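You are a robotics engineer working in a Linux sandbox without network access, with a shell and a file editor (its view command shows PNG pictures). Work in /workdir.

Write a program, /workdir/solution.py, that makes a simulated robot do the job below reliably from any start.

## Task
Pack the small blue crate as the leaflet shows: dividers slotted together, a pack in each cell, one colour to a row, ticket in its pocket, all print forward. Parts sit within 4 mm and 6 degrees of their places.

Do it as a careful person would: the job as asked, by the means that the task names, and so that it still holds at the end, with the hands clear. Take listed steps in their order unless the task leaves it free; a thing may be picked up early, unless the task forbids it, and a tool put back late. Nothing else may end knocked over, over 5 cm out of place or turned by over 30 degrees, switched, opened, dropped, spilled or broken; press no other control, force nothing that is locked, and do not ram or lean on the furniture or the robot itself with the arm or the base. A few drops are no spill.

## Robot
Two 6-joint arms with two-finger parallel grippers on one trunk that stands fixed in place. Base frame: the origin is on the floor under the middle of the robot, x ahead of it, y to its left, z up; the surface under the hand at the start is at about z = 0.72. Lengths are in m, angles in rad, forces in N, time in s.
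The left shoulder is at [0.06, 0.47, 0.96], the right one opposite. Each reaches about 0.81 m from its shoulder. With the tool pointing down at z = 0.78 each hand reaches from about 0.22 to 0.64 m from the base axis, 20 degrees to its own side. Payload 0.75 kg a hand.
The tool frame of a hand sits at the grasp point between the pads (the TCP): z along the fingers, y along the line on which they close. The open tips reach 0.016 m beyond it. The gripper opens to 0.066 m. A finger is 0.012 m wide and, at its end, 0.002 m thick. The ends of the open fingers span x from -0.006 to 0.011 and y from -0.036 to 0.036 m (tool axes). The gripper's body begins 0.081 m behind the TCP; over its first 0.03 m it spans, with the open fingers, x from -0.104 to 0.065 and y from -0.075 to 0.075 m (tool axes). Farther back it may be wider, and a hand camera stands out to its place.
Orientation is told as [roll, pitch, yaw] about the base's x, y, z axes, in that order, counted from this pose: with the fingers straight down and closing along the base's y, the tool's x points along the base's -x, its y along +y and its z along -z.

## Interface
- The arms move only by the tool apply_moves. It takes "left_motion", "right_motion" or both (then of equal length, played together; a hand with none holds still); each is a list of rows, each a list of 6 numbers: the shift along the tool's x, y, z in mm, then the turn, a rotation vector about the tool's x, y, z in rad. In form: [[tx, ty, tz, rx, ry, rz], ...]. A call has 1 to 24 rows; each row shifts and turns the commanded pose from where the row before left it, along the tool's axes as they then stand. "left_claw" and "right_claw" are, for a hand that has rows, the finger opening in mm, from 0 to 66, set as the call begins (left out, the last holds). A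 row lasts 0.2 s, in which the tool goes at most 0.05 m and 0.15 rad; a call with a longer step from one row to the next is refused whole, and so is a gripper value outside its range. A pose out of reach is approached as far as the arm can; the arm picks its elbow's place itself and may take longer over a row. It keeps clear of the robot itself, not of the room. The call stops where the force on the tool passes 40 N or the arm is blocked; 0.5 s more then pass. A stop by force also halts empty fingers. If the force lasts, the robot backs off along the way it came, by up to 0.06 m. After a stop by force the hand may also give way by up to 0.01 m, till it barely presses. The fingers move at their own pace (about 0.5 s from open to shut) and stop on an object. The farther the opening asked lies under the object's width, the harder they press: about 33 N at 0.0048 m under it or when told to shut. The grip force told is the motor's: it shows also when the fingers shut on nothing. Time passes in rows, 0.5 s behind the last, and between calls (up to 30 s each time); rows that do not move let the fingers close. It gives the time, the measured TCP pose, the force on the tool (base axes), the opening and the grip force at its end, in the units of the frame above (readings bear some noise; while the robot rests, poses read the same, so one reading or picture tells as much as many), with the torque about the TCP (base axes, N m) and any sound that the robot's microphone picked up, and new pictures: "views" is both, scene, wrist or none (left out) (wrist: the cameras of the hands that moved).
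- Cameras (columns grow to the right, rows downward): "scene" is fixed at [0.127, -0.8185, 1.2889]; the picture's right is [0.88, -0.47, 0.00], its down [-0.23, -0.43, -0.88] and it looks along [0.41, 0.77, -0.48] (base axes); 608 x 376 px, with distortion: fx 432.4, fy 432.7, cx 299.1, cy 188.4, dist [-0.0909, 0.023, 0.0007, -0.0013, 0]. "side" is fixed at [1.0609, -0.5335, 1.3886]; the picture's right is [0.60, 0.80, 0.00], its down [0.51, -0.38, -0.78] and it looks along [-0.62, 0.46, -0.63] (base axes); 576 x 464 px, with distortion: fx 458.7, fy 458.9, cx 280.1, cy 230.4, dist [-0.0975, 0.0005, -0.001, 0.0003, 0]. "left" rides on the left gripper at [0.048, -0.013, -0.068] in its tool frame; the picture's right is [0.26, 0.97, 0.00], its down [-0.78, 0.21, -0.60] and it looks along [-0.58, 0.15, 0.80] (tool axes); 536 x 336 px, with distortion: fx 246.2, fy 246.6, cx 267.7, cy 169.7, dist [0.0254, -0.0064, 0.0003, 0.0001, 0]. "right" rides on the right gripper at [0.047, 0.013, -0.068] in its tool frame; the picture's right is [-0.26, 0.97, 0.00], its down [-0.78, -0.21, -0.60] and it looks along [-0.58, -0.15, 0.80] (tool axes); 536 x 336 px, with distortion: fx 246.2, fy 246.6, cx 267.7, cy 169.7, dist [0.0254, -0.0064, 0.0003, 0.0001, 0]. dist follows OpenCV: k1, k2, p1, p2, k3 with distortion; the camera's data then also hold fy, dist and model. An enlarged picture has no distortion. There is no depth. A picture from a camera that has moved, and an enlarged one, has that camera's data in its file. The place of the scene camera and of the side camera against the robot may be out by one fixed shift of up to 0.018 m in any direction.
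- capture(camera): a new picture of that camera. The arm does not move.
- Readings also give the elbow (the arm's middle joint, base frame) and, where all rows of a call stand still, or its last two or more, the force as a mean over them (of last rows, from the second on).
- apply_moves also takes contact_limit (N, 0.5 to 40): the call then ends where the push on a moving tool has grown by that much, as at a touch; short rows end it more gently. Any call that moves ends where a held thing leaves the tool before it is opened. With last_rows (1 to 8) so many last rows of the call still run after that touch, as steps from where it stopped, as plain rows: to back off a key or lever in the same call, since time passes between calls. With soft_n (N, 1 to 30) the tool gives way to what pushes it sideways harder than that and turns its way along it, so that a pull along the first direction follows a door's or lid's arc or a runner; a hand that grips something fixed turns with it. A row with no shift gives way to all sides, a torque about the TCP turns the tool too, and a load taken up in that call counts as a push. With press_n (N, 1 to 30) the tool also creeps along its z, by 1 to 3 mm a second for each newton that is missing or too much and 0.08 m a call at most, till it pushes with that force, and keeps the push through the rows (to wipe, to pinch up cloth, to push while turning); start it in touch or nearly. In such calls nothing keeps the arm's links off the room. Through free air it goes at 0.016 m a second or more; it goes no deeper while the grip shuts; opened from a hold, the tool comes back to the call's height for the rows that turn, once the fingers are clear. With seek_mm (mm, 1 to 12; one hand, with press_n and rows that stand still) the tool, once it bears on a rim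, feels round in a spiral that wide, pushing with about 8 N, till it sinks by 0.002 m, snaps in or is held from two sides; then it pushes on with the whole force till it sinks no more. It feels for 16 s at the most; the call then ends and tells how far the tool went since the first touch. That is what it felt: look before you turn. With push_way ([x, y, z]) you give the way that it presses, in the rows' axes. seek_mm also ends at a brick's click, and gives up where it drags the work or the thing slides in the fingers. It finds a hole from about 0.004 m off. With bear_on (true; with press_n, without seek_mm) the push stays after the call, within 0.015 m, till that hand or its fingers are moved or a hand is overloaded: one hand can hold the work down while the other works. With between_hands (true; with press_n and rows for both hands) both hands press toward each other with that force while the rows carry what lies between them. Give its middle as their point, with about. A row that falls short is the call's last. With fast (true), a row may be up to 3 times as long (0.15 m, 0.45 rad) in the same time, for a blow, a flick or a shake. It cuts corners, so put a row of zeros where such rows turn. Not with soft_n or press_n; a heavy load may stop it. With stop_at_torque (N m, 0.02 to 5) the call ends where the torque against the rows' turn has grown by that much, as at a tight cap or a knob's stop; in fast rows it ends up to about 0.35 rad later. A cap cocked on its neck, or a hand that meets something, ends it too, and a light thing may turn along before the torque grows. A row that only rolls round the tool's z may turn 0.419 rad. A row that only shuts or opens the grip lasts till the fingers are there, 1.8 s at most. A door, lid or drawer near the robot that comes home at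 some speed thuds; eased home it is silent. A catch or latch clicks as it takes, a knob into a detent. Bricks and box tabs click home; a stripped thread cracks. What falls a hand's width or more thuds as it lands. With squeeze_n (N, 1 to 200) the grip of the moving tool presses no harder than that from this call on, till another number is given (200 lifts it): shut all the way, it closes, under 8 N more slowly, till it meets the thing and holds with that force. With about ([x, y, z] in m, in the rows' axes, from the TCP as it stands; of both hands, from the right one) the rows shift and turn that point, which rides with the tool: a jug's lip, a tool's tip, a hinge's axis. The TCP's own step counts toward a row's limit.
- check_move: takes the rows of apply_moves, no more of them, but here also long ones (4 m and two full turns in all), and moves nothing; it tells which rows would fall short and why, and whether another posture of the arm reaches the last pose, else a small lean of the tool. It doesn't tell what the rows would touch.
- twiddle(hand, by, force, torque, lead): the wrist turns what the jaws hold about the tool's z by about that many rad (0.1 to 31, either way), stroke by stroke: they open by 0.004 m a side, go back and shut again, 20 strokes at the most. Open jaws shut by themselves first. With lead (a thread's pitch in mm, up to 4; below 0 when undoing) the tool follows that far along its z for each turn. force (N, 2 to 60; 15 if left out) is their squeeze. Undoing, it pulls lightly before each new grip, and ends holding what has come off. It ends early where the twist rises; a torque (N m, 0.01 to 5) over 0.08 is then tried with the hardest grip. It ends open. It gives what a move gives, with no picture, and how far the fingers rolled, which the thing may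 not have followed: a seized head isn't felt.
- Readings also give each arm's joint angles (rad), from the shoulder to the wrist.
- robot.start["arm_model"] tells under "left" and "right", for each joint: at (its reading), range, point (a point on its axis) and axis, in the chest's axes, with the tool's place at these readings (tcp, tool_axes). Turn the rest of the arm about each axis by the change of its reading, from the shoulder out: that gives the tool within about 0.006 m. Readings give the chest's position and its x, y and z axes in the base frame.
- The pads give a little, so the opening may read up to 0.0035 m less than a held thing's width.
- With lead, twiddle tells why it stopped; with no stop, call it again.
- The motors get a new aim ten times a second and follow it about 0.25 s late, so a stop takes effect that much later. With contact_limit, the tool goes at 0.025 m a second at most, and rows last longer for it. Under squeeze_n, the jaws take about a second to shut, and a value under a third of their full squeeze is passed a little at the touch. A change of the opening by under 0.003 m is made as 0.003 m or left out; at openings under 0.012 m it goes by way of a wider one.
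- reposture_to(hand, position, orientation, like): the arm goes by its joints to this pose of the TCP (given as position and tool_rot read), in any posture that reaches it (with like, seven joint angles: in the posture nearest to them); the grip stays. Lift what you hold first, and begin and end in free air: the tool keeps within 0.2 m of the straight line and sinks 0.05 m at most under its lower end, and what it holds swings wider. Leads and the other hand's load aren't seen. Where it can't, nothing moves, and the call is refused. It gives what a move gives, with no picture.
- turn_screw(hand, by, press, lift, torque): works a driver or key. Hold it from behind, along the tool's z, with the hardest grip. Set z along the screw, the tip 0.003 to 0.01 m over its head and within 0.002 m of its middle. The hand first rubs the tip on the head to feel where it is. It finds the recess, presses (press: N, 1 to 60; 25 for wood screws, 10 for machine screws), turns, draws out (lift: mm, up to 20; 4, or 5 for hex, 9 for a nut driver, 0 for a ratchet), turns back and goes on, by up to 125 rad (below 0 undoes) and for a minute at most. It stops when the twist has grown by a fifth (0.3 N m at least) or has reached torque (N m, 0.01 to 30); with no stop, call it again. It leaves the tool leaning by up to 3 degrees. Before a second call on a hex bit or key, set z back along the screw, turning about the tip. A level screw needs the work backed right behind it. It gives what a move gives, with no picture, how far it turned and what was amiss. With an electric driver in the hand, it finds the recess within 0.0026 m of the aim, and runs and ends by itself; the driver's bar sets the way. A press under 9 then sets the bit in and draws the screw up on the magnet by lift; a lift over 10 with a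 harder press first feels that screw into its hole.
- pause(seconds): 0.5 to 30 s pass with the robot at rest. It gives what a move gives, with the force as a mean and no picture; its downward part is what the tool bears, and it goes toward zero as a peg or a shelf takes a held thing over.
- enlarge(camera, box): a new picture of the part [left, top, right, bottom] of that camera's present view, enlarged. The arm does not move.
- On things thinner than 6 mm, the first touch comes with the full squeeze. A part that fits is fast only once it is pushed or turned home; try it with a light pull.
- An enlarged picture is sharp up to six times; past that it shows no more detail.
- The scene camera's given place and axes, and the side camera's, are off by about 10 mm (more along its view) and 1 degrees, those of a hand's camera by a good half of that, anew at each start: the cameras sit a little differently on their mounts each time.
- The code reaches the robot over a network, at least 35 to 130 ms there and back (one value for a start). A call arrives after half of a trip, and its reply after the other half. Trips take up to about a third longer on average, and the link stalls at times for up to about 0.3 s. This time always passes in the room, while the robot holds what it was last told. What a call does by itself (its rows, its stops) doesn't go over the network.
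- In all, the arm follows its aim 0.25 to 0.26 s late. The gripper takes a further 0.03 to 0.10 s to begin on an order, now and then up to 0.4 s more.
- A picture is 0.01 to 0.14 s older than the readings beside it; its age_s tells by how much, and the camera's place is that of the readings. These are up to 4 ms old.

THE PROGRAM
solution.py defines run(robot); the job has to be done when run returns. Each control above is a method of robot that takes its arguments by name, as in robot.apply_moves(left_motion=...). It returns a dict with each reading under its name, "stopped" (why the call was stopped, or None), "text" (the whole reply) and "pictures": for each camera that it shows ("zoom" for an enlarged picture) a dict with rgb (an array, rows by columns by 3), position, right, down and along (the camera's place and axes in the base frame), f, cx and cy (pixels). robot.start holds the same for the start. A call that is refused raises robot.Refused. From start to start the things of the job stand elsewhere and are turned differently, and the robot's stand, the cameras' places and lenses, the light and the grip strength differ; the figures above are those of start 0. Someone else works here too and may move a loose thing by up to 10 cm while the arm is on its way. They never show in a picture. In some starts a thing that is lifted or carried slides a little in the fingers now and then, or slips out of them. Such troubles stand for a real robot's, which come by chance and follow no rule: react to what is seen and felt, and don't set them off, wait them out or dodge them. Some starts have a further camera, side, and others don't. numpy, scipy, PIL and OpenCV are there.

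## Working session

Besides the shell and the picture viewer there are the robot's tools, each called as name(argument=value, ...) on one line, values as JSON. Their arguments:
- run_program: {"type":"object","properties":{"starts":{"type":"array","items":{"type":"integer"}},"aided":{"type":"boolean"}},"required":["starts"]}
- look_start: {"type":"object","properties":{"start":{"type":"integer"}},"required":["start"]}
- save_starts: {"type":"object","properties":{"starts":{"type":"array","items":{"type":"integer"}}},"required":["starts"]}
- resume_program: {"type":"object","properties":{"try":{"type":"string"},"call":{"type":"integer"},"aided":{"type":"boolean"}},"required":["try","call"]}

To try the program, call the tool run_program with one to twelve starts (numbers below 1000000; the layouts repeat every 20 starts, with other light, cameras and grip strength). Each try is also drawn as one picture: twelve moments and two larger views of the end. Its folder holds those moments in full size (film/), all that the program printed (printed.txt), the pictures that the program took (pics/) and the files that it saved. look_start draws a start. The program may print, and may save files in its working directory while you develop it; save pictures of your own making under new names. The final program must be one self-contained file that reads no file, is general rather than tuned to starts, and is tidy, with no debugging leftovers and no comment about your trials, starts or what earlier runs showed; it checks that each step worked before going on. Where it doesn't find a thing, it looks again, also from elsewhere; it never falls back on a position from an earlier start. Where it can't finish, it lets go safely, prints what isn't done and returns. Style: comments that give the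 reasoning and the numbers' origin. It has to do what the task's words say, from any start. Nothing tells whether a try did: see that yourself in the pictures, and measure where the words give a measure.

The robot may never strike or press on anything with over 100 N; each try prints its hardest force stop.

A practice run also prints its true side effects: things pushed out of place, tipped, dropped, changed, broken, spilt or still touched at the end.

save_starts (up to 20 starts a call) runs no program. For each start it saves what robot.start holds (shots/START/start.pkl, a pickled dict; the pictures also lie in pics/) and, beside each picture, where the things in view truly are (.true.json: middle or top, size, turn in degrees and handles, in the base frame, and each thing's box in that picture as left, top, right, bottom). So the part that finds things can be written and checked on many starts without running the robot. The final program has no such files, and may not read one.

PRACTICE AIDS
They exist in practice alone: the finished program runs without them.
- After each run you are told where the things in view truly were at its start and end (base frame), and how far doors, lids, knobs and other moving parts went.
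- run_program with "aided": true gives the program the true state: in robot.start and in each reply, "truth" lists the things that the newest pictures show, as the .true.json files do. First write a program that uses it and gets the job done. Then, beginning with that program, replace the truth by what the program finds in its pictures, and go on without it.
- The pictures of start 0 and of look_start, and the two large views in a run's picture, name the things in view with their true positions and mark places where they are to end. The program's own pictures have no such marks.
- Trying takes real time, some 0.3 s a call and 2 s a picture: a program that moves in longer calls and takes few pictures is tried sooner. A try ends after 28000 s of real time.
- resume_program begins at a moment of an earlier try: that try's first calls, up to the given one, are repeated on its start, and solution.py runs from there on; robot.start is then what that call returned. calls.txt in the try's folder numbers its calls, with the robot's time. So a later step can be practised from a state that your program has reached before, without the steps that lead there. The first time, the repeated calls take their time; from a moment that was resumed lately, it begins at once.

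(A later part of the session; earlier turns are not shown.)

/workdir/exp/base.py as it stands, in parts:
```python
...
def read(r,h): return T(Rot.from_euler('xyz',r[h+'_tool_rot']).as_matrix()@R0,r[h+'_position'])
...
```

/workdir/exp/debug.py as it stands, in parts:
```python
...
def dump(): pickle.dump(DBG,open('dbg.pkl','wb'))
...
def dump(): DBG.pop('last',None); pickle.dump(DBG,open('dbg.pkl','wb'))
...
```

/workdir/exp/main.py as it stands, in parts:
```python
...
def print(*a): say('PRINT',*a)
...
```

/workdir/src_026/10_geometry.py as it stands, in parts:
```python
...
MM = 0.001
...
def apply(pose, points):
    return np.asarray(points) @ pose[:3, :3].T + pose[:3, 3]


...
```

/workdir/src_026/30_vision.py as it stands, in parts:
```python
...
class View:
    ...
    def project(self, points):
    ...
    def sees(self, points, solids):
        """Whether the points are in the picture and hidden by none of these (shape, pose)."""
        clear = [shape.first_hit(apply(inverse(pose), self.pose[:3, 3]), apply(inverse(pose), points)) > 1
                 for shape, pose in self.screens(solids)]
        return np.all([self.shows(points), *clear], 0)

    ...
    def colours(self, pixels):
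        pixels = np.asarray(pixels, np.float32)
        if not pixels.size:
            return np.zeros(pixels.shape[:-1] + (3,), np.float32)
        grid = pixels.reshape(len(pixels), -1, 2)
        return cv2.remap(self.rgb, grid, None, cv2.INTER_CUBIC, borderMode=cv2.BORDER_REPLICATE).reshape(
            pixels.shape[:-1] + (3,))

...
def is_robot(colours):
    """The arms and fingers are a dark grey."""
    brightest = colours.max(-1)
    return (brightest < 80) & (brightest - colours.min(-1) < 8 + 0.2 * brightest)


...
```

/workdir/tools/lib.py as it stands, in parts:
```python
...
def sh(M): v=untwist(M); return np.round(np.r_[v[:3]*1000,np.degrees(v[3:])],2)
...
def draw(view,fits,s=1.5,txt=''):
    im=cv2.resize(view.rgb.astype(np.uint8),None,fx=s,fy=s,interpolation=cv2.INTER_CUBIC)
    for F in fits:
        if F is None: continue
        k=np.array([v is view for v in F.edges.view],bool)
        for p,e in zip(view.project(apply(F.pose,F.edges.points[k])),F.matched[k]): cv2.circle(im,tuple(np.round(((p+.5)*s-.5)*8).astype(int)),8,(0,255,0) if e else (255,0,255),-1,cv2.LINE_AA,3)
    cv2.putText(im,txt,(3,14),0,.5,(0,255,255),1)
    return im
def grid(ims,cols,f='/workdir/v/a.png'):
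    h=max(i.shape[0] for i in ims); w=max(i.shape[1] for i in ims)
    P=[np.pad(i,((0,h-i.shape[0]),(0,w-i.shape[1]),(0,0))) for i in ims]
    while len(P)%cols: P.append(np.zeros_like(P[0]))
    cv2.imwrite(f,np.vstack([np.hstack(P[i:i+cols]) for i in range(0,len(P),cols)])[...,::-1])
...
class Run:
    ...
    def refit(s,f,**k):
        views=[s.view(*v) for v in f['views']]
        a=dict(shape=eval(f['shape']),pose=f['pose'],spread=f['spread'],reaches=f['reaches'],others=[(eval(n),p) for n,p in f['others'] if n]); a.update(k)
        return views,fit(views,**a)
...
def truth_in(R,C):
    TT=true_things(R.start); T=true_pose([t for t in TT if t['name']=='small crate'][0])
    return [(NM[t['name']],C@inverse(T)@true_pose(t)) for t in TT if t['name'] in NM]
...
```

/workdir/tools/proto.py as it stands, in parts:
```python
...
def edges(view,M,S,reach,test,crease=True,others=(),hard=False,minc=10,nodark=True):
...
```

```bash
cd /workdir/tools && sed -n 30,80p lib.py; cat > z20.py <<'E'
from lib import *
R=Run(sys.argv[1]); S=R.D['states'][0]; ims=[]
for f in R.fits:
    if f['shape']=='YELLOW.shape' and (f['n']<=S['n'] or f['n']==564):
        print(f['n'],sh(f['out']),'%.2f/%d'%(f['share'],f['count']),len(f['views']))
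        if np.linalg.norm(f['out'][:2,3]-[.389,-.419])<.01:
            V,F=R.refit(f); ims+=[draw(v,[F],1) for v in V]; print('  least',F.least_share)
grid(ims,3)
E
python z20.py 029_start210
```

```text
class Run:
    def __init__(s,name):
        s.dir=sorted(glob.glob(f'/workdir/runs/*{name}'))[-1]; s.start=int(s.dir.split('start')[1]); s.D=pickle.load(open(s.dir+'/dbg.pkl','rb')); s.calls=s.D['calls']; s.fits=s.D['fits']
    def pic(s,key):
        if key[0]==0: return loadpic(f'{s.dir}/pics/000_{key[1]}.png')
        fs=sorted((int(f.split('/')[-1].split('_')[0]),f) for f in glob.glob(s.dir+'/pics/*.png')); fs=[f for n,f in fs if n]
        f=fs[list(s.D['views']).index(key)]; assert key[1] in f.split('/')[-1]; return loadpic(f)
    def opening(s,n,h): return [c[3][h+'_grip_width'] for c in s.calls[:n] if h+'_grip_width' in c[3]][-1]
    def view(s,key,cam=None,pose=None,hands=(),spread=None):
        c,p0,tools=s.D['views'][key]; v=View(c,s.pic(key),p0); v.key=key
        if not hasattr(s,'arms'): s.link=Link(Replay(s)); s.arms={h:Arm(s.link,h) for h in tools}
        s.link.readings.update([c[3] for c in s.calls[:key[0]] if 'left_position' in c[3]][-1])
        for h,t in tools.items():
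            v.add_limb(fingers(round(s.opening(key[0],h)/MM)) if h==c else HAND,t)
            for a,b in zip((UPPER_ARM,FOREARM),s.arms[h].links(s.arms[h].angles())) if h!=c else (): v.add_limb(a,b)
        if pose is not None: v.pose=pose
        if spread is not None: v.spread=spread
        return v
    def refit(s,f,**k):
        views=[s.view(*v) for v in f['views']]
        a=dict(shape=eval(f['shape']),pose=f['pose'],spread=f['spread'],reaches=f['reaches'],others=[(eval(n),p) for n,p in f['others'] if n]); a.update(k)
        return views,fit(views,**a)
class Replay:
    Refused=KeyError
    def __init__(s,R):
        s.R=R; s.i=0
        s.start=dict(R.D.get('start') or pickle.load(open(f'/workdir/shots/{R.start%20}/start.pkl','rb')))
        if 'start' in R.D: s.start['pictures']={c:R.pic((0,c)) for c in R.D['cams']}
    def nxt(s,name):
        C=s.R.calls
        if name=='apply_moves':
            if s.i<len(C) and C[s.i][1]==name: s.i+=1
            return dict(C[s.i-1][3],stopped=None)
        while C[s.i][1]=='apply_moves': s.i+=1
        n,nm,k,r=C[s.i]; s.i+=1; c='zoom' if nm=='enlarge' else k['camera']
        return dict(r,pictures={c:s.R.pic((n,c))})
    def __getattr__(s,name): return lambda **k:s.nxt(name)
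NM={'long divider':LONG,'short divider':SHORT,'garlic pack':GREEN,'salted pack':YELLOW,'chilli pack':RED,'order ticket':TICKET}
def truth_in(R,C):
    TT=true_things(R.start); T=true_pose([t for t in TT if t['name']=='small crate'][0])
    return [(NM[t['name']],C@inverse(T)@true_pose(t)) for t in TT if t['name'] in NM]
def planner_of(R,S):
    L=Link(Replay(R)); arms={h:Arm(L,h) for h in('right','left')}
    for h,a in arms.items(): a.errors=S['arms'][h][0]
    B=Bench(None); B.crate=S['crate']; B.bare=S['bare']; B.stands=[(STAND,p) for p in S['stands']]
    for k,p,h in S['parts']:
        P=Part(KINDS[k],p); P.home=None if h is None else KINDS[k].homes[h]; B.parts.append(P)
    return Planner(B,arms)
def map_pic(B,extra=()):
    im=cv2.resize(np.dstack([B.bare*np.uint8(200)]*3),None,fx=4,fy=4,interpolation=cv2.INTER_NEAREST)
    for (s,p),c in [(x,(255,0,0)) for x in B.solids()]+[((CRATE_HULL,x),(0,160,0)) for x in extra]:
75 [294.58 292.79 726.56  -0.36  -0.01 103.62] 0.61/246 4
75 [326.64 519.09 726.46  -0.1   -0.09 101.71] 0.67/200 4
75 [401.19 533.06 723.31   0.14  -0.13 105.7 ] 0.42/84 4
75 [ 405.02 -230.17  727.33   -0.01    0.1    15.37] 0.15/64 4
75 [282.71 341.52 726.76  -0.1   -0.03 103.55] 0.20/83 4
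75 [306.96 242.14 726.5    0.09  -0.18 104.48] 0.36/55 4
75 [305.54 249.23 727.31   0.12  -0.32 104.47] 0.33/87 4
75 [309.13 236.3  726.72   0.13  -0.25 104.89] 0.38/56 4
75 [303.64 256.35 727.68  -0.01  -0.24 103.98] 0.37/100 4
75 [311.22 229.25 726.4    0.1   -0.21 105.  ] 0.31/45 4
75 [301.84 263.35 727.31  -0.08  -0.25 103.69] 0.40/111 4
75 [312.68 222.42 725.72   0.09  -0.19 104.63] 0.29/41 4
75 [ 398.52 -191.92  725.03   -0.01    0.06   13.72] 0.25/52 4
75 [ 291.2  -224.43  726.      0.01   -0.26   12.08] 0.23/91 4
75 [423.52 612.96 724.9    0.    -0.06   1.09] 0.35/38 3
75 [431.98 614.01 725.26  -0.01  -0.11   2.44] 0.38/41 3
75 [419.74 613.48 725.34   0.01  -0.12   2.69] 0.33/36 3
75 [436.3  614.46 724.72   0.    -0.07   2.65] 0.37/40 3
75 [409.36 613.21 724.83   0.01  -0.09   2.68] 0.26/28 3
75 [445.56 614.66 725.21   0.    -0.1    2.44] 0.36/39 3
75 [404.03 612.81 725.18  -0.01  -0.12   2.57] 0.27/29 3
75 [ 297.1  -252.66  725.76    0.     -0.03   11.7 ] 0.14/56 4
75 [ 337.9  -206.93  726.19    0.      0.01   13.24] 0.28/58 4
75 [ 469.71 -465.64  725.77    0.02    0.07   -0.14] 0.29/56 3
75 [ 353.75 -245.29  727.21    0.     -0.05   15.77] 0.10/33 4
75 [ 379.97 -418.52  725.66    0.     -0.06    4.89] 0.75/61 4
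  least 0.04213594740869995
75 [ 388.91 -418.88  725.53   -0.     -0.07    4.44] 0.55/100 4
  least 0.33625073372558173
75 [236.46 284.7  725.85   0.04  -0.06  96.12] 0.31/58 4
75 [236.65 291.21 727.     0.03  -0.08  96.92] 0.29/53 4
75 [237.48 272.16 726.23   0.15  -0.13  96.07] 0.20/59 4
75 [236.41 297.89 727.43   0.01  -0.07  96.95] 0.29/51 4
75 [237.73 271.79 726.3    0.15  -0.13  96.21] 0.20/58 4
75 [235.71 304.44 727.47   0.04  -0.1   96.47] 0.29/49 4
75 [237.73 269.39 726.13   0.14  -0.12  96.08] 0.29/55 4
75 [319.39 -98.05 727.66   0.05  -0.1   12.12] 0.54/76 4
75 [329.65 -94.96 728.99   0.07  -0.05  12.28] 0.58/89 4
75 [ 479.65 -314.    727.09   -0.09    0.1    96.01] 0.28/84 4
564 [ 388.72 -417.52  725.26   -0.01    0.04    4.52] 0.70/57 1
  least 0.08042963853270817
```

View /workdir/v/a.png

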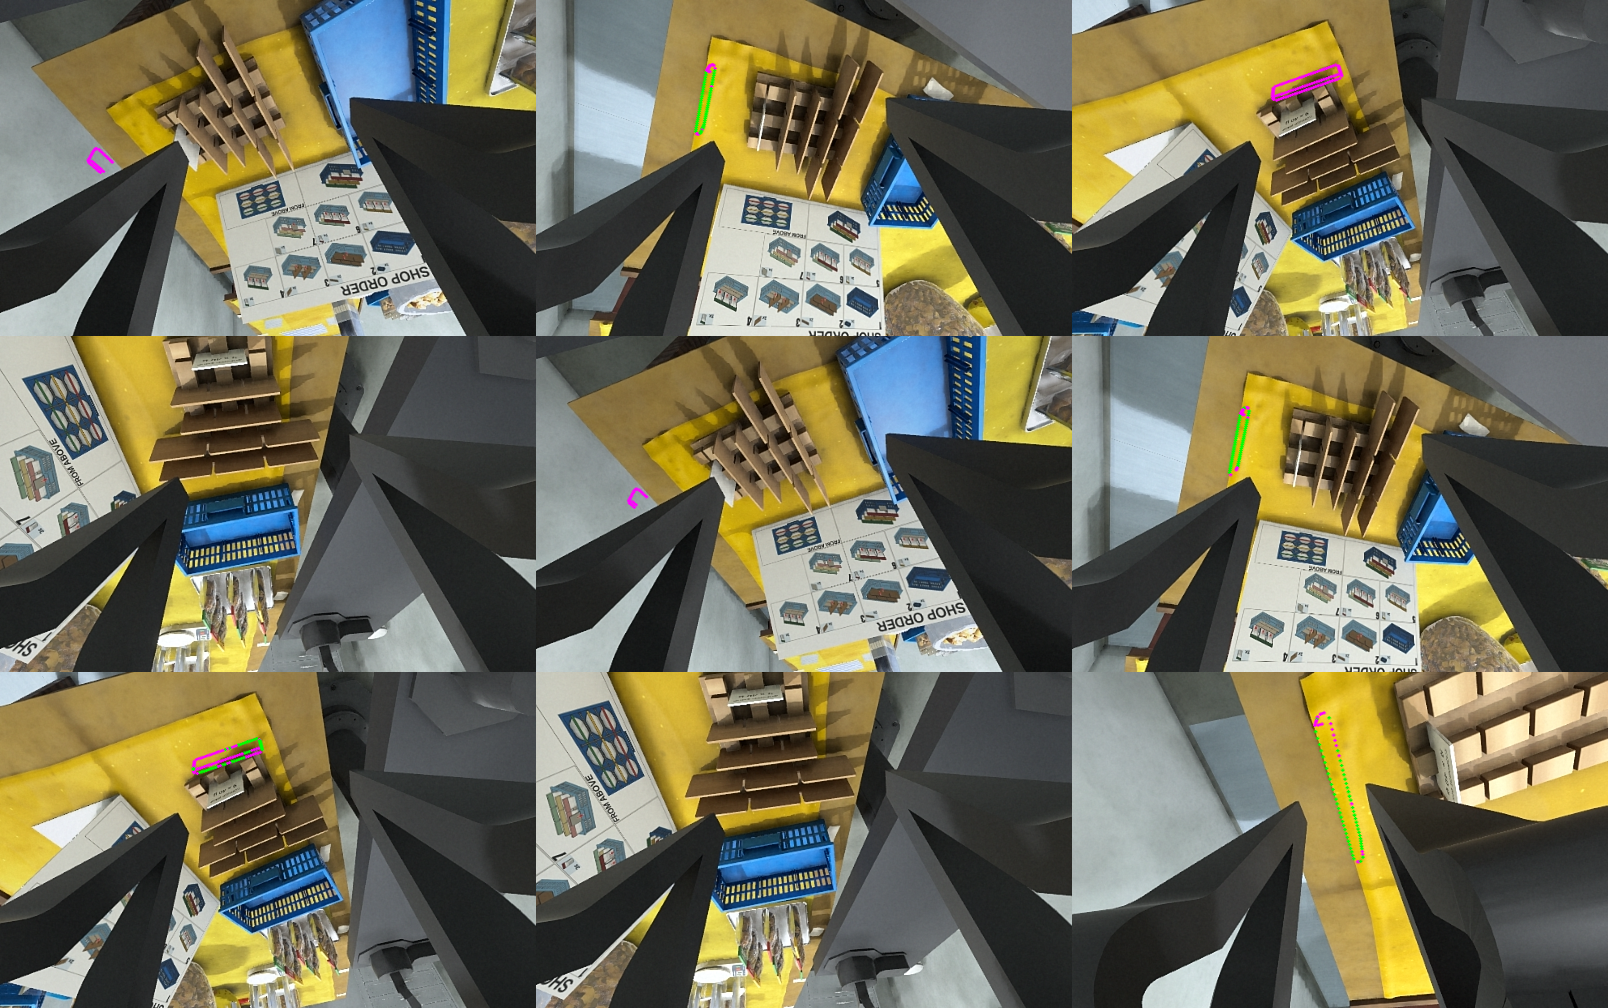

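```bash
cd /workdir && sed -n 95,260p src/30_vision.py
```

```text
                                                    y * gain + p1 * (r + 2 * y * y) + 2 * p2 * x * y], -1)

    def shows(self, points):
        pixels = self.project(points)
        return (self.depth(points) > 0.02) & ((pixels > 3) & (pixels < self.size - 4)).all(-1)

    def sees(self, points, solids):
        """Whether the points are in the picture and hidden by none of these (shape, pose)."""
        clear = [shape.first_hit(apply(inverse(pose), self.pose[:3, 3]), apply(inverse(pose), points)) > 1
                 for shape, pose in self.screens(solids)]
        return np.all([self.shows(points), *clear], 0)

    def depth(self, points):
        return (points - self.pose[:3, 3]) @ self.pose[:3, 2]

    def on_level(self, pixels, height):
        """Where the rays through these pixels come down to that height."""
        flat = cv2.undistortPoints(((pixels - self.centre) / self.focal)[:, None], np.eye(3), self.distortion)[:, 0]
        rays = np.c_[flat, np.ones(len(flat))] @ self.pose[:3, :3].T
        return self.pose[:2, 3] + rays[:, :2] * (height - self.pose[2, 3]) / np.minimum(rays[:, 2:], -0.01)

    def colours(self, pixels):
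        pixels = np.asarray(pixels, np.float32)
        if not pixels.size:
            return np.zeros(pixels.shape[:-1] + (3,), np.float32)
        grid = pixels.reshape(len(pixels), -1, 2)
        return cv2.remap(self.rgb, grid, None, cv2.INTER_CUBIC, borderMode=cv2.BORDER_REPLICATE).reshape(
            pixels.shape[:-1] + (3,))

    def outlines(self):
        """All edges of the picture, once for each side: pixel, outward normal, colours inside and outside."""
        smooth = cv2.GaussianBlur(self.rgb, (0, 0), 0.7)
        dx, dy = (cv2.Scharr(smooth, -1, *order, scale=1 / 32) for order in ((1, 0), (0, 1)))
        strength = np.sqrt((dx * dx + dy * dy).sum(2))
        angle = np.arctan2(cv2.GaussianBlur((2 * dx * dy).sum(2), (0, 0), 1.3),
                           cv2.GaussianBlur((dx * dx - dy * dy).sum(2), (0, 0), 1.3)) / 2
        normals = np.dstack([np.cos(angle), np.sin(angle)])
        pixels = np.dstack(np.meshgrid(*map(np.arange, self.size))).astype(np.float32)
        before, after = (cv2.remap(strength, pixels + side * normals, None, cv2.INTER_LINEAR) for side in (-1, 1))
        crest = (strength > 0.6 * LEAST_CONTRAST) & (strength >= before) & (strength > after)
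        one, two = (cv2.remap(smooth, pixels + side * normals, None, cv2.INTER_LINEAR)[crest] for side in (-1.5, 1.5))
        shift = ((after - before) / (2 * (2 * strength - before - after) + 1e-6))[crest, None]
        pixels, normals = pixels[crest] + shift * normals[crest], normals[crest]
        return np.r_[pixels, pixels], np.r_[normals, -normals], np.r_[one, two], np.r_[two, one]


LEAST_CONTRAST = 6      # grey levels a pixel; the cameras' grain stays under this

# Shares of a shape's edges that a fit finds in the pictures. Blur and shade hide about a quarter of them even from a
# right fit; a crate that is out by one of its windows still matches up to 0.55, and any shape about 0.2 by chance.
SURE, GOOD, FAIR, ROUGH = 0.7, 0.55, 0.4, 0.3

Edges = collections.namedtuple("Edges", "points slopes offsets width floor view")
Fit = collections.namedtuple("Fit", "pose share least_share count covariance edges matched")


def is_robot(colours):
    """The arms and fingers are a dark grey."""
    brightest = colours.max(-1)
    return (brightest < 80) & (brightest - colours.min(-1) < 8 + 0.2 * brightest)


def visible_edges(view, shape, pose, others):
    """The shape's edge points that this camera should see, with their direction and outward normal.

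    Also tells which of them are outlines, and which have none of the shape behind them.
    """
    eye = apply(inverse(pose), view.pose[:3, 3])
    rows = shape.edges[view.shows(apply(pose, shape.edges[:, :3]))]
    middles, along, first, second, radius = np.split(rows, [3, 6, 9, 12], 1)
    sight = eye - middles
    one, two = (sight * first).sum(1), (sight * second).sum(1)
    outline = (one > 0) != (two > 0)
    crease = ((first + second)[:, 2] > 0.5) & (np.minimum(one, two) > 0.15 * np.hypot(one, two))
    normals = unit(np.cross(sight, along))
    normals *= np.sign(np.where(outline, (normals * (first + second)).sum(1), -normals[:, 2]))[:, None]
    bulge = np.where(outline[:, None], normals, unit(first + second))
    keep = outline | (crease & shape.creased)
    points, along, normals, bulge, radius, outline = (
        part[keep] for part in (middles + bulge * radius, along, normals, bulge, radius, outline))

    # An edge is blurred over about two pixels to either side, so that much has to be in view.
    depth = view.depth(apply(pose, points))
    aside = normals * 2 * depth[:, None] / view.focal[0]
    behind = shape.first_hit(eye, points + aside + 0.3 * radius * normals)
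    keep = shape.first_hit(eye, points + bulge * (0.3 * radius + 0.1 * MM)) > 1 - 0.3 * MM / depth
    keep &= (behind > 1 + MM / depth) | ~outline if shape.creased else np.isinf(behind)
    keep &= np.isfinite(shape.first_hit(eye, points - 0.7 * aside))      # a narrower face is lost in the blur
    for other, other_pose in view.screens(others):
        into = inverse(other_pose) @ pose
        for side in (-1, 1):
            keep &= other.first_hit(apply(into, eye), apply(into, points + side * aside)) > 1
    return points[keep], along[keep], normals[keep], outline[keep], np.isinf(behind[keep])


def find_edges(view, shape, pose, reach, others=()):
    """For each visible edge point, the offsets (pixels) of the three nearest edges in the picture that could be it."""
    points, along, normals, outline, free = visible_edges(view, shape, pose, others)
    pixels = view.project(apply(pose, points))
    tangents = unit(view.project(apply(pose, points + 0.1 * MM * along)) - pixels)
    across = tangents[:, ::-1] * [1, -1]
    scale = ((view.project(apply(pose, points + 0.1 * MM * normals)) - pixels) * across).sum(1) / (0.1 * MM)
    across, scale = across * np.sign(scale)[:, None], abs(scale)
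    # The colours across each edge are read every half pixel, on three lines side by side to quieten the grain.
    width = np.clip(reach * scale, 2, 40)
    span = np.ceil(width.max(initial=2)) + 2
    steps = np.arange(-span, span + 0.1, 0.5)
    line = pixels[:, None] + steps[:, None] * across[:, None]
    left, middle, right = (view.colours(line + shift * tangents[:, None]) for shift in (-1.2, 0, 1.2))
    profile = (left + middle + right) / 3
    change = np.linalg.norm(profile[:, 2:] - profile[:, :-2], axis=2)
    before, here, after = change[:, 2:-4], change[:, 3:-3], change[:, 4:-2]
    inside, outside = profile[:, :-8], profile[:, 8:]
    good = (here >= before) & (here > after) & (here > LEAST_CONTRAST) & (abs(steps[4:-4]) <= width[:, None])
    good &= np.linalg.norm(right - left, axis=2)[:, 4:-4] < 0.9 * here + 4       # it runs the way it should
    good &= shape.is_own(inside, outside, outline[:, None], free[:, None])
    good &= here > 0.3 * (here * good).max(1, keepdims=True, initial=0)         # much fainter ones are shading
    offsets = np.where(good, steps[4:-4] + 0.25 * (after - before) / np.maximum(2 * here - before - after, 1e-6), 1e3)
    offsets = np.take_along_axis(offsets, np.argsort(abs(offsets), 1)[:, :3], 1)
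    # An edge that is missing where the picture is dark may be hidden by an arm, so it doesn't count.
    keep = good.any(1) | ~is_robot(profile[:, len(steps) // 2 + np.array([-4, 4])]).any(1)
    slopes = np.c_[normals, np.cross(points, normals)] * scale[:, None]
    floor = np.hypot(0.5, 0.2 * MM * scale)         # the pictures' and the models' own inexactness
    return Edges(points[keep], slopes[keep], offsets[keep], width[keep], floor[keep], np.full(keep.sum(), view))


def nearest_miss(shifts, offsets):
    misses = shifts[..., None] - offsets
    return np.take_along_axis(misses, abs(misses).argmin(-1)[..., None], -1)[..., 0]


def fit(views, shape, pose, spread, reaches, others=()):
    """Move the shape from this pose until its edges lie on those of the pictures.

    The columns of spread are the changes of pose that are to be expected (one standard deviation each, in the
    shape's axes); reaches tell how far from each edge to search (mm), round by round.
    """
    # Where a camera's own pose is in doubt, the shape may lie that much differently in its view alone.
    apart = block_diag(*(carried(inverse(pose) @ view.pose) @ view.spread for view in views))
    spreads, poses = [np.c_[spread, rows] for rows in np.split(apart, len(views))], [pose] * len(views)
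    freedoms = 6 + apart.shape[1]
    moved, information = np.zeros(freedoms), np.eye(freedoms)
    for number, reach in enumerate(reaches):
        found = [find_edges(view, shape, seen, reach * MM, others) for view, seen in zip(views, poses)]
        edges = Edges(*map(np.concatenate, zip(*found)))
        slopes = np.concatenate([some.slopes @ columns for some, columns in zip(found, spreads)])
        step, narrowing = np.zeros(freedoms), (2, 3, 4, 6, 8)       # edges count within ever less of the reach
        if number == 0 and len(slopes):
            # Neighbouring edges look alike, so begin with the best of many guesses, not with the nearest edges.
            random = np.random.default_rng(0)
            guesses = random.normal(size=(2000, freedoms)) * np.linspace(0, 1.5, 2000)[:, None]
            some = random.permutation(len(slopes))[:250]
            misses = nearest_miss(guesses @ slopes[some].T, edges.offsets[some]) / (edges.width[some] / 4)
            step, narrowing = guesses[(2 / (1 + misses ** 2)).sum(1).argmax()], (4, 4, 5, 6, 8)
        for part in narrowing:
            scatter = np.maximum(edges.width / part, edges.floor)
            misses = nearest_miss(slopes @ step, edges.offsets)
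            # Neighbouring points err together, so four of them count as one.
            weights = 0.25 / (scatter * (1 + (misses / scatter) ** 2)) ** 2
            information = np.eye(freedoms) + slopes.T @ (slopes * weights[:, None])
            step = step - np.linalg.solve(information, moved + step + slopes.T @ (weights * misses))
        moved, pose = moved + step, pose @ twist(spread @ step[:6])
        poses = [seen @ twist(columns @ step) for seen, columns in zip(poses, spreads)]
    matched = abs(nearest_miss(slopes @ step, edges.offsets)) < 2 * edges.floor
    covariance = spread @ np.linalg.inv(information)[:6, :6] @ spread.T
```

```bash
cd /workdir/tools && cat > z21.py <<'E'
from lib import *
out=[]
for d in sorted(glob.glob('/workdir/runs/0[12]*/dbg.pkl'))[int(sys.argv[1])::2]:
    nm=d.split('/')[-2]
    if nm<'017': continue
    try:
        R=Run(nm); S=R.D['states'][0]
    except Exception as e: continue
    C=S['crate']; T=truth_in(R,C); seen=[]
    n0=min(f['n'] for f in R.fits if f['reaches'][0]==12.5)
    for f in R.fits:
        if f['n']>S['n'] or not f['shape'].endswith('.shape') or f['share']<.34 or f['count']<55: continue
        K=eval(f['shape'].split('.')[0])
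        try: V,F=R.refit(f)
        except Exception as e: print(nm,'err',e); break
        err=min(np.linalg.norm((t-F.pose)[:2,3]) for k,t in T if k is K)/MM
        per=[(int(F.matched[F.edges.view==v].sum()),int((F.edges.view==v).sum())) for v in V]
        oth=[(eval(n),p) for n,p in f['others'] if n]
        crest=np.array([[x,0,K.height-.004] for x in np.linspace(-.7,.7,9)*K.half]); P=apply(F.pose,crest); col=[]
        for v in V:
            c=v.colours(v.project(P)); s=v.sees(P,oth)&~is_robot(c)
            col.append((int((K.shape.is_own(c,0*c,True,False)&s).sum()),int(s.sum())))
        out.append(dict(run=nm,first=f['n']==n0,kind=K.name,err=err,share=F.share,count=F.count,least=F.least_share,per=per,col=col,pose=F.pose))
pickle.dump(out,open('/tmp/z21_%s.pkl'%sys.argv[1],'wb'))
E
(timeout 560 python z21.py 0 & timeout 560 python z21.py 1; wait) 2>&1 | tail; ls -la /tmp/z21*
```

```text
-rw-r--r-- 1 agent agent 462938 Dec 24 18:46 /tmp/z21_0.pkl
-rw-r--r-- 1 agent agent 337072 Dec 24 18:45 /tmp/z21_1.pkl
```

```bash
cd /workdir/tools && cat > z22.py <<'E'
import pickle,numpy as np
O=sum((pickle.load(open('/tmp/z21_%d.pkl'%i,'rb')) for i in (0,1)),[])
print(len(O),len({o['run'] for o in O}))
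for o in O:
    o['c']=sum(a for a,b in o['col'])/max(sum(b for a,b in o['col']),1)
    o['s2']=sorted([a/(b+5) for a,b in o['per']]+[0])[-2]
for k in ('long divider','short divider','green pack','yellow pack','red pack','ticket'):
    t=[o for o in O if o['kind']==k and o['err']<8 and o['share']>.43 and o['count']>70]
    p=[o for o in O if o['kind']==k and o['err']>25 and o['share']>.43 and o['count']>70]
    print(k,len(t),len(p))
    for key in('share','count','c','s2'): print('  ',key,np.round(np.percentile([o[key] for o in t],[0,1,5,20,50]),2),np.round(np.percentile([o[key] for o in p],[50,80,100]),2) if p else '')
    if k in('yellow pack','ticket','green pack','red pack'):
        for o in p[:40]: print('     ph',o['run'],o['first'],'%.0f %.2f/%d c%.2f s2 %.2f'%(o['err'],o['share'],o['count'],o['c'],o['s2']),np.round(o['pose'][:2,3],2))
E
python z22.py
```

```text
2391 59
long divider 124 442
   share [0.47 0.51 0.58 0.69 0.74] [0.47 0.51 0.82]
   count [280.   291.9  353.05 440.6  519.5 ] [ 332.5  476.  1111. ]
   c [0.86 0.86 0.89 0.94 1.  ] [0.9  0.96 1.  ]
   s2 [0.47 0.51 0.62 0.73 0.78] [0.5  0.56 0.86]
short divider 120 50
   share [0.5  0.52 0.65 0.76 0.81] [0.51 0.85 0.92]
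   count [219.   260.38 283.9  327.6  368.  ] [188.  387.8 646. ]
   c [0.89 0.97 0.97 1.   1.  ] [0.95 1.   1.  ]
   s2 [0.5  0.58 0.7  0.83 0.86] [0.53 0.86 0.89]
green pack 168 45
   share [0.6  0.63 0.71 0.78 0.84] [0.8  0.88 0.93]
   count [105.   114.37 161.7  233.4  281.  ] [279.  306.2 568. ]
   c [1. 1. 1. 1. 1.] [1. 1. 1.]
   s2 [0.63 0.65 0.68 0.77 0.81] [0.79 0.85 0.89]
     ph 017_start178 True 28 0.46/185 c0.81 s2 0.50 [0.49 0.26]
     ph 018_start189 True 26 0.56/110 c0.71 s2 0.50 [0.26 0.3 ]
     ph 023_start245 True 56 0.70/260 c1.00 s2 0.76 [0.53 0.1 ]
     ph 023_start245 True 56 0.76/250 c1.00 s2 0.74 [0.43 0.19]
     ph 023_start245 True 56 0.92/154 c1.00 s2 0.80 [0.33 0.28]
     ph 023_start245 False 57 0.83/267 c1.00 s2 0.80 [0.33 0.28]
     ph 023_start245 False 57 0.76/319 c1.00 s2 0.75 [0.43 0.19]
     ph 023_start245 False 57 0.68/252 c1.00 s2 0.67 [0.53 0.1 ]
     ph 023_start245 False 57 0.88/285 c1.00 s2 0.85 [0.33 0.28]
     ph 023_start254 True 59 0.73/315 c1.00 s2 0.71 [0.34 0.28]
     ph 023_start254 True 57 0.77/311 c1.00 s2 0.76 [0.43 0.18]
     ph 023_start254 True 61 0.89/244 c1.00 s2 0.88 [0.25 0.37]
     ph 023_start254 False 59 0.80/287 c1.00 s2 0.78 [0.34 0.28]
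     ph 023_start254 False 57 0.74/279 c1.00 s2 0.80 [0.43 0.18]
     ph 023_start254 False 61 0.82/262 c1.00 s2 0.80 [0.25 0.37]
     ph 024_start249 True 58 0.78/305 c1.00 s2 0.77 [0.44 0.13]
     ph 024_start249 True 59 0.89/291 c1.00 s2 0.86 [0.35 0.22]
     ph 024_start249 True 61 0.93/193 c1.00 s2 0.85 [0.26 0.32]
     ph 024_start249 False 59 0.82/319 c1.00 s2 0.78 [0.35 0.22]
     ph 024_start249 False 57 0.81/300 c1.00 s2 0.79 [0.44 0.13]
     ph 024_start249 False 60 0.92/284 c1.00 s2 0.88 [0.26 0.32]
     ph 018_start192 True 30 0.47/144 c0.80 s2 0.60 [0.45 0.19]
     ph 021_start208 True 25 0.54/109 c0.83 s2 0.52 [0.31 0.3 ]
     ph 022_start219 True 28 0.52/103 c0.74 s2 0.46 [0.3  0.46]
     ph 023_start249 True 31 0.75/294 c1.00 s2 0.77 [0.44 0.13]
     ph 023_start249 True 34 0.87/284 c1.00 s2 0.86 [0.35 0.23]
     ph 023_start249 True 37 0.92/188 c1.00 s2 0.82 [0.26 0.32]
     ph 023_start249 False 42 0.74/289 c1.00 s2 0.77 [0.44 0.12]
     ph 023_start249 False 44 0.87/311 c1.00 s2 0.87 [0.35 0.22]
     ph 023_start249 False 46 0.92/262 c1.00 s2 0.86 [0.26 0.31]
     ph 023_start257 True 60 0.83/243 c1.00 s2 0.85 [0.34 0.25]
     ph 023_start257 True 61 0.80/298 c1.00 s2 0.77 [0.43 0.15]
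     ph 023_start257 True 60 0.89/192 c1.00 s2 0.81 [0.24 0.34]
     ph 023_start257 False 60 0.90/297 c1.00 s2 0.86 [0.24 0.34]
     ph 023_start257 False 60 0.82/291 c1.00 s2 0.80 [0.34 0.25]
     ph 023_start257 False 60 0.79/257 c1.00 s2 0.77 [0.43 0.15]
     ph 023_start257 False 60 0.86/511 c1.00 s2 0.89 [0.24 0.34]
     ph 023_start257 False 60 0.79/568 c1.00 s2 0.84 [0.34 0.25]
     ph 023_start257 False 60 0.79/549 c1.00 s2 0.80 [0.43 0.15]
     ph 024_start269 True 58 0.81/296 c1.00 s2 0.84 [0.35 0.22]
yellow pack 167 84
   share [0.46 0.52 0.63 0.8  0.87] [0.54 0.89 0.94]
   count [ 85.   89.3 137.2 181.4 256. ] [166.5 303.6 571. ]
   c [0.59 0.76 1.   1.   1.  ] [1. 1. 1.]
   s2 [0.39 0.43 0.59 0.73 0.83] [0.55 0.86 0.9 ]
     ph 020_start192 True 132 0.44/84 c1.00 s2 0.35 [0.45 0.31]
     ph 020_start192 True 127 0.45/83 c1.00 s2 0.37 [0.45 0.31]
     ph 020_start192 True 116 0.44/76 c1.00 s2 0.34 [0.45 0.33]
     ph 020_start192 True 552 0.44/95 c0.78 s2 0.33 [ 0.24 -0.37]
     ph 020_start192 True 657 0.47/82 c1.00 s2 0.40 [ 0.35 -0.48]
     ph 020_start192 True 113 0.46/75 c0.66 s2 0.38 [0.42 0.32]
     ph 020_start192 True 113 0.47/76 c0.66 s2 0.41 [0.42 0.32]
     ph 020_start192 True 136 0.46/79 c0.78 s2 0.28 [0.22 0.29]
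     ph 022_start216 True 580 0.60/130 c0.67 s2 0.46 [ 0.37 -0.36]
     ph 022_start216 True 579 0.52/112 c0.68 s2 0.46 [ 0.37 -0.36]
     ph 022_start216 True 582 0.64/138 c0.67 s2 0.46 [ 0.38 -0.36]
     ph 022_start216 True 577 0.45/96 c0.69 s2 0.41 [ 0.36 -0.36]
     ph 022_start216 True 582 0.51/110 c0.67 s2 0.47 [ 0.38 -0.36]
     ph 022_start216 True 576 0.43/114 c0.74 s2 0.36 [ 0.35 -0.36]
     ph 022_start216 True 585 0.45/97 c0.67 s2 0.39 [ 0.39 -0.36]
     ph 023_start245 True 57 0.76/306 c1.00 s2 0.76 [0.37 0.07]
     ph 023_start245 True 57 0.81/223 c1.00 s2 0.77 [0.41 0.3 ]
     ph 023_start245 True 56 0.77/147 c1.00 s2 0.62 [0.49 0.31]
     ph 023_start245 False 57 0.82/292 c1.00 s2 0.80 [0.41 0.3 ]
     ph 023_start245 False 59 0.76/255 c1.00 s2 0.75 [0.37 0.07]
     ph 023_start245 False 55 0.85/163 c1.00 s2 0.79 [0.49 0.31]
     ph 023_start254 True 57 0.90/319 c1.00 s2 0.88 [0.28 0.16]
     ph 023_start254 True 61 0.90/257 c1.00 s2 0.86 [0.41 0.39]
     ph 023_start254 False 58 0.87/352 c1.00 s2 0.89 [0.28 0.16]
     ph 023_start254 False 60 0.91/194 c1.00 s2 0.86 [0.41 0.39]
     ph 024_start249 True 60 0.91/375 c1.00 s2 0.88 [0.28 0.11]
     ph 024_start249 True 59 0.92/262 c1.00 s2 0.88 [0.34 0.33]
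     ph 024_start249 True 59 0.90/194 c1.00 s2 0.84 [0.42 0.34]
     ph 024_start249 False 59 0.93/308 c1.00 s2 0.90 [0.34 0.33]
     ph 024_start249 False 60 0.91/302 c1.00 s2 0.90 [0.28 0.11]
     ph 024_start249 False 59 0.83/166 c1.00 s2 0.71 [0.42 0.34]
     ph 028_start305 False 587 0.45/323 c0.97 s2 0.51 [ 0.47 -0.51]
     ph 028_start305 False 554 0.49/296 c0.96 s2 0.60 [ 0.48 -0.47]
     ph 028_start305 False 551 0.47/267 c0.93 s2 0.57 [ 0.47 -0.47]
     ph 028_start305 False 555 0.53/320 c0.93 s2 0.62 [ 0.48 -0.47]
     ph 028_start305 False 550 0.47/328 c0.89 s2 0.55 [ 0.46 -0.47]
     ph 028_start305 False 549 0.49/342 c0.88 s2 0.55 [ 0.46 -0.47]
     ph 017_start179 True 602 0.49/186 c0.76 s2 0.49 [ 0.42 -0.32]
     ph 017_start179 True 602 0.49/188 c0.76 s2 0.50 [ 0.42 -0.32]
     ph 017_start179 True 602 0.47/180 c0.72 s2 0.42 [ 0.42 -0.32]
red pack 170 41
   share [0.44 0.62 0.71 0.78 0.83] [0.83 0.89 0.94]
   count [147.   159.04 192.45 254.8  314.  ] [321. 360. 575.]
   c [1. 1. 1. 1. 1.] [1. 1. 1.]
   s2 [0.44 0.67 0.7  0.77 0.82] [0.82 0.86 0.9 ]
     ph 023_start245 True 57 0.81/330 c1.00 s2 0.78 [0.35 0.18]
     ph 023_start245 True 57 0.88/329 c1.00 s2 0.84 [0.45 0.09]
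     ph 023_start245 True 57 0.75/183 c1.00 s2 0.71 [0.51 0.2 ]
     ph 023_start245 False 58 0.78/311 c1.00 s2 0.76 [0.35 0.18]
     ph 023_start245 False 57 0.78/246 c1.00 s2 0.78 [0.51 0.2 ]
     ph 023_start245 False 58 0.72/291 c1.00 s2 0.70 [0.45 0.08]
     ph 023_start254 True 58 0.91/345 c1.00 s2 0.87 [0.26 0.27]
     ph 023_start254 True 57 0.77/329 c1.00 s2 0.76 [0.35 0.17]
     ph 023_start254 True 59 0.79/264 c1.00 s2 0.82 [0.42 0.29]
     ph 023_start254 False 59 0.86/350 c1.00 s2 0.86 [0.26 0.27]
     ph 023_start254 False 60 0.87/295 c1.00 s2 0.88 [0.42 0.29]
     ph 023_start254 False 58 0.79/317 c1.00 s2 0.80 [0.35 0.17]
     ph 024_start249 True 60 0.94/403 c1.00 s2 0.90 [0.27 0.22]
     ph 024_start249 True 59 0.89/356 c1.00 s2 0.86 [0.36 0.12]
     ph 024_start249 True 58 0.89/239 c1.00 s2 0.85 [0.43 0.23]
     ph 024_start249 False 61 0.89/362 c1.00 s2 0.88 [0.27 0.22]
     ph 024_start249 False 59 0.83/333 c1.00 s2 0.80 [0.36 0.12]
     ph 024_start249 False 58 0.87/292 c1.00 s2 0.83 [0.43 0.23]
     ph 028_start305 True 28 0.64/197 c0.94 s2 0.73 [0.45 0.11]
     ph 028_start305 True 31 0.60/184 c0.91 s2 0.67 [0.44 0.12]
     ph 023_start249 True 36 0.92/396 c1.00 s2 0.87 [0.27 0.22]
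     ph 023_start249 True 33 0.90/360 c1.00 s2 0.86 [0.36 0.12]
     ph 023_start249 True 32 0.87/232 c1.00 s2 0.84 [0.43 0.23]
     ph 023_start249 False 45 0.91/391 c1.00 s2 0.86 [0.27 0.21]
     ph 023_start249 False 43 0.86/340 c1.00 s2 0.85 [0.36 0.11]
     ph 023_start249 False 42 0.86/274 c1.00 s2 0.86 [0.43 0.22]
     ph 023_start257 True 60 0.88/352 c1.00 s2 0.85 [0.26 0.23]
     ph 023_start257 True 60 0.80/321 c1.00 s2 0.75 [0.36 0.14]
     ph 023_start257 True 60 0.85/168 c1.00 s2 0.80 [0.42 0.26]
     ph 023_start257 False 60 0.91/363 c1.00 s2 0.87 [0.26 0.23]
     ph 023_start257 False 60 0.77/312 c1.00 s2 0.79 [0.36 0.14]
     ph 023_start257 False 60 0.84/269 c1.00 s2 0.80 [0.42 0.26]
     ph 023_start257 False 60 0.88/558 c1.00 s2 0.87 [0.26 0.23]
     ph 023_start257 False 59 0.82/552 c1.00 s2 0.87 [0.42 0.26]
     ph 023_start257 False 59 0.77/575 c1.00 s2 0.79 [0.36 0.14]
     ph 024_start269 True 59 0.82/354 c1.00 s2 0.81 [0.27 0.22]
     ph 024_start269 True 59 0.78/315 c1.00 s2 0.75 [0.36 0.12]
     ph 024_start269 True 58 0.72/191 c1.00 s2 0.69 [0.43 0.23]
     ph 024_start269 False 58 0.82/333 c1.00 s2 0.82 [0.27 0.22]
     ph 024_start269 False 57 0.79/266 c1.00 s2 0.74 [0.43 0.23]
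ticket 56 19
   share [0.67 0.67 0.75 0.79 0.85] [0.8  0.88 0.92]
   count [ 74.    74.55  81.5  130.   159.5 ] [163.  183.2 203. ]
   c [0.92 0.96 1.   1.   1.  ] [1. 1. 1.]
   s2 [0.62 0.65 0.69 0.74 0.79] [0.72 0.79 0.88]
     ph 023_start245 True 58 0.92/170 c1.00 s2 0.88 [ 0.49 -0.52]
     ph 023_start245 False 58 0.88/142 c1.00 s2 0.78 [ 0.49 -0.52]
     ph 023_start254 True 47 0.84/161 c1.00 s2 0.76 [ 0.4  -0.43]
     ph 023_start254 False 48 0.90/114 c1.00 s2 0.81 [ 0.41 -0.43]
     ph 024_start249 True 57 0.88/188 c1.00 s2 0.83 [ 0.39 -0.49]
     ph 024_start249 False 57 0.91/88 c1.00 s2 0.79 [ 0.39 -0.49]
     ph 028_start305 True 56 0.58/79 c0.78 s2 0.49 [ 0.45 -0.47]
     ph 028_start305 True 58 0.62/84 c1.00 s2 0.53 [ 0.45 -0.47]
     ph 028_start305 False 54 0.51/193 c1.00 s2 0.60 [ 0.46 -0.47]
     ph 028_start305 False 44 0.45/176 c1.00 s2 0.43 [ 0.48 -0.48]
     ph 028_start305 False 58 0.54/203 c1.00 s2 0.60 [ 0.45 -0.47]
     ph 028_start305 False 43 0.44/170 c1.00 s2 0.45 [ 0.48 -0.48]
     ph 028_start305 False 59 0.54/198 c1.00 s2 0.62 [ 0.45 -0.47]
     ph 028_start305 False 42 0.43/120 c0.82 s2 0.44 [ 0.5  -0.48]
     ph 023_start249 True 32 0.85/180 c1.00 s2 0.78 [ 0.39 -0.49]
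     ph 023_start257 True 59 0.83/142 c1.00 s2 0.77 [ 0.42 -0.47]
     ph 023_start257 False 59 0.80/163 c1.00 s2 0.72 [ 0.42 -0.47]
     ph 024_start269 True 58 0.86/175 c1.00 s2 0.80 [ 0.39 -0.49]
     ph 024_start269 False 55 0.80/78 c1.00 s2 0.69 [ 0.39 -0.49]
```

```bash
cd /workdir/tools && cat > z23.py <<'E'
exec(open('z22.py').read().split("for k in")[0])
O=[o for o in O if o['run'][:3] not in('023','024','025','028')]
for o in O:
    thr=.5 if o['first'] else .43
    if o['count']>70 and o['share']>thr and (o['err']>45 or (o['err']<8 and min(o['s2'],o['share']*o['c'])<thr)):
        print('PH' if o['err']>45 else 'true',o['kind'],o['run'],o['first'],'%.0f %.2f/%d c%.2f s2 %.2f'%(o['err'],o['share'],o['count'],o['c'],o['s2']),np.round(o['pose'][:2,3],2))
E
python z23.py | grep -v "PH long" | head -50
```

```text
2391 59
PH short divider 017_start176 True 79 0.65/88 c0.94 s2 0.50 [ 0.33 -0.25]
PH short divider 017_start176 True 86 0.74/100 c0.94 s2 0.57 [ 0.32 -0.25]
true yellow pack 020_start192 True 1 0.62/94 c1.00 s2 0.39 [0.38 0.42]
PH short divider 021_start202 True 644 0.58/118 c0.92 s2 0.41 [0.26 0.26]
PH short divider 021_start202 True 654 0.62/129 c1.00 s2 0.46 [0.25 0.27]
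PH short divider 021_start202 True 637 0.63/126 c1.00 s2 0.47 [0.26 0.25]
PH yellow pack 022_start216 True 580 0.60/130 c0.67 s2 0.46 [ 0.37 -0.36]
PH yellow pack 022_start216 True 579 0.52/112 c0.68 s2 0.46 [ 0.37 -0.36]
PH yellow pack 022_start216 True 582 0.64/138 c0.67 s2 0.46 [ 0.38 -0.36]
PH yellow pack 022_start216 True 582 0.51/110 c0.67 s2 0.47 [ 0.38 -0.36]
PH yellow pack 017_start179 True 483 0.53/136 c0.75 s2 0.51 [ 0.38 -0.2 ]
PH yellow pack 017_start179 True 483 0.52/140 c0.75 s2 0.58 [ 0.39 -0.2 ]
PH yellow pack 017_start179 True 483 0.54/137 c0.75 s2 0.52 [ 0.38 -0.2 ]
PH yellow pack 017_start179 True 483 0.52/137 c0.75 s2 0.53 [ 0.4 -0.2]
PH yellow pack 017_start179 True 483 0.54/136 c0.75 s2 0.50 [ 0.37 -0.21]
PH yellow pack 017_start179 True 484 0.53/143 c0.75 s2 0.52 [ 0.4 -0.2]
PH yellow pack 017_start179 True 483 0.52/128 c0.71 s2 0.46 [ 0.36 -0.21]
PH yellow pack 017_start179 True 486 0.53/143 c0.75 s2 0.48 [ 0.43 -0.2 ]
PH yellow pack 017_start179 True 488 0.51/141 c0.75 s2 0.48 [ 0.44 -0.2 ]
PH yellow pack 017_start179 True 485 0.54/150 c0.75 s2 0.50 [ 0.43 -0.2 ]
PH yellow pack 017_start179 True 485 0.53/144 c0.75 s2 0.48 [ 0.42 -0.2 ]
PH yellow pack 017_start179 True 489 0.51/141 c0.75 s2 0.49 [ 0.45 -0.2 ]
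PH yellow pack 017_start179 True 484 0.53/143 c0.75 s2 0.51 [ 0.41 -0.2 ]
true yellow pack 018_start192 True 1 0.55/86 c1.00 s2 0.39 [0.38 0.42]
true yellow pack 021_start210 True 3 0.63/187 c0.70 s2 0.55 [0.33 0.52]
true yellow pack 021_start210 False 3 0.47/148 c0.90 s2 0.56 [0.4  0.54]
true yellow pack 022_start219 True 5 0.54/85 c1.00 s2 0.45 [0.45 0.52]
PH yellow pack 029_start210 True 717 0.55/100 c1.00 s2 0.38 [ 0.39 -0.42]
PH yellow pack 029_start210 True 390 0.54/76 c0.61 s2 0.27 [ 0.32 -0.1 ]
PH yellow pack 029_start210 True 388 0.58/89 c0.62 s2 0.37 [ 0.33 -0.09]
```

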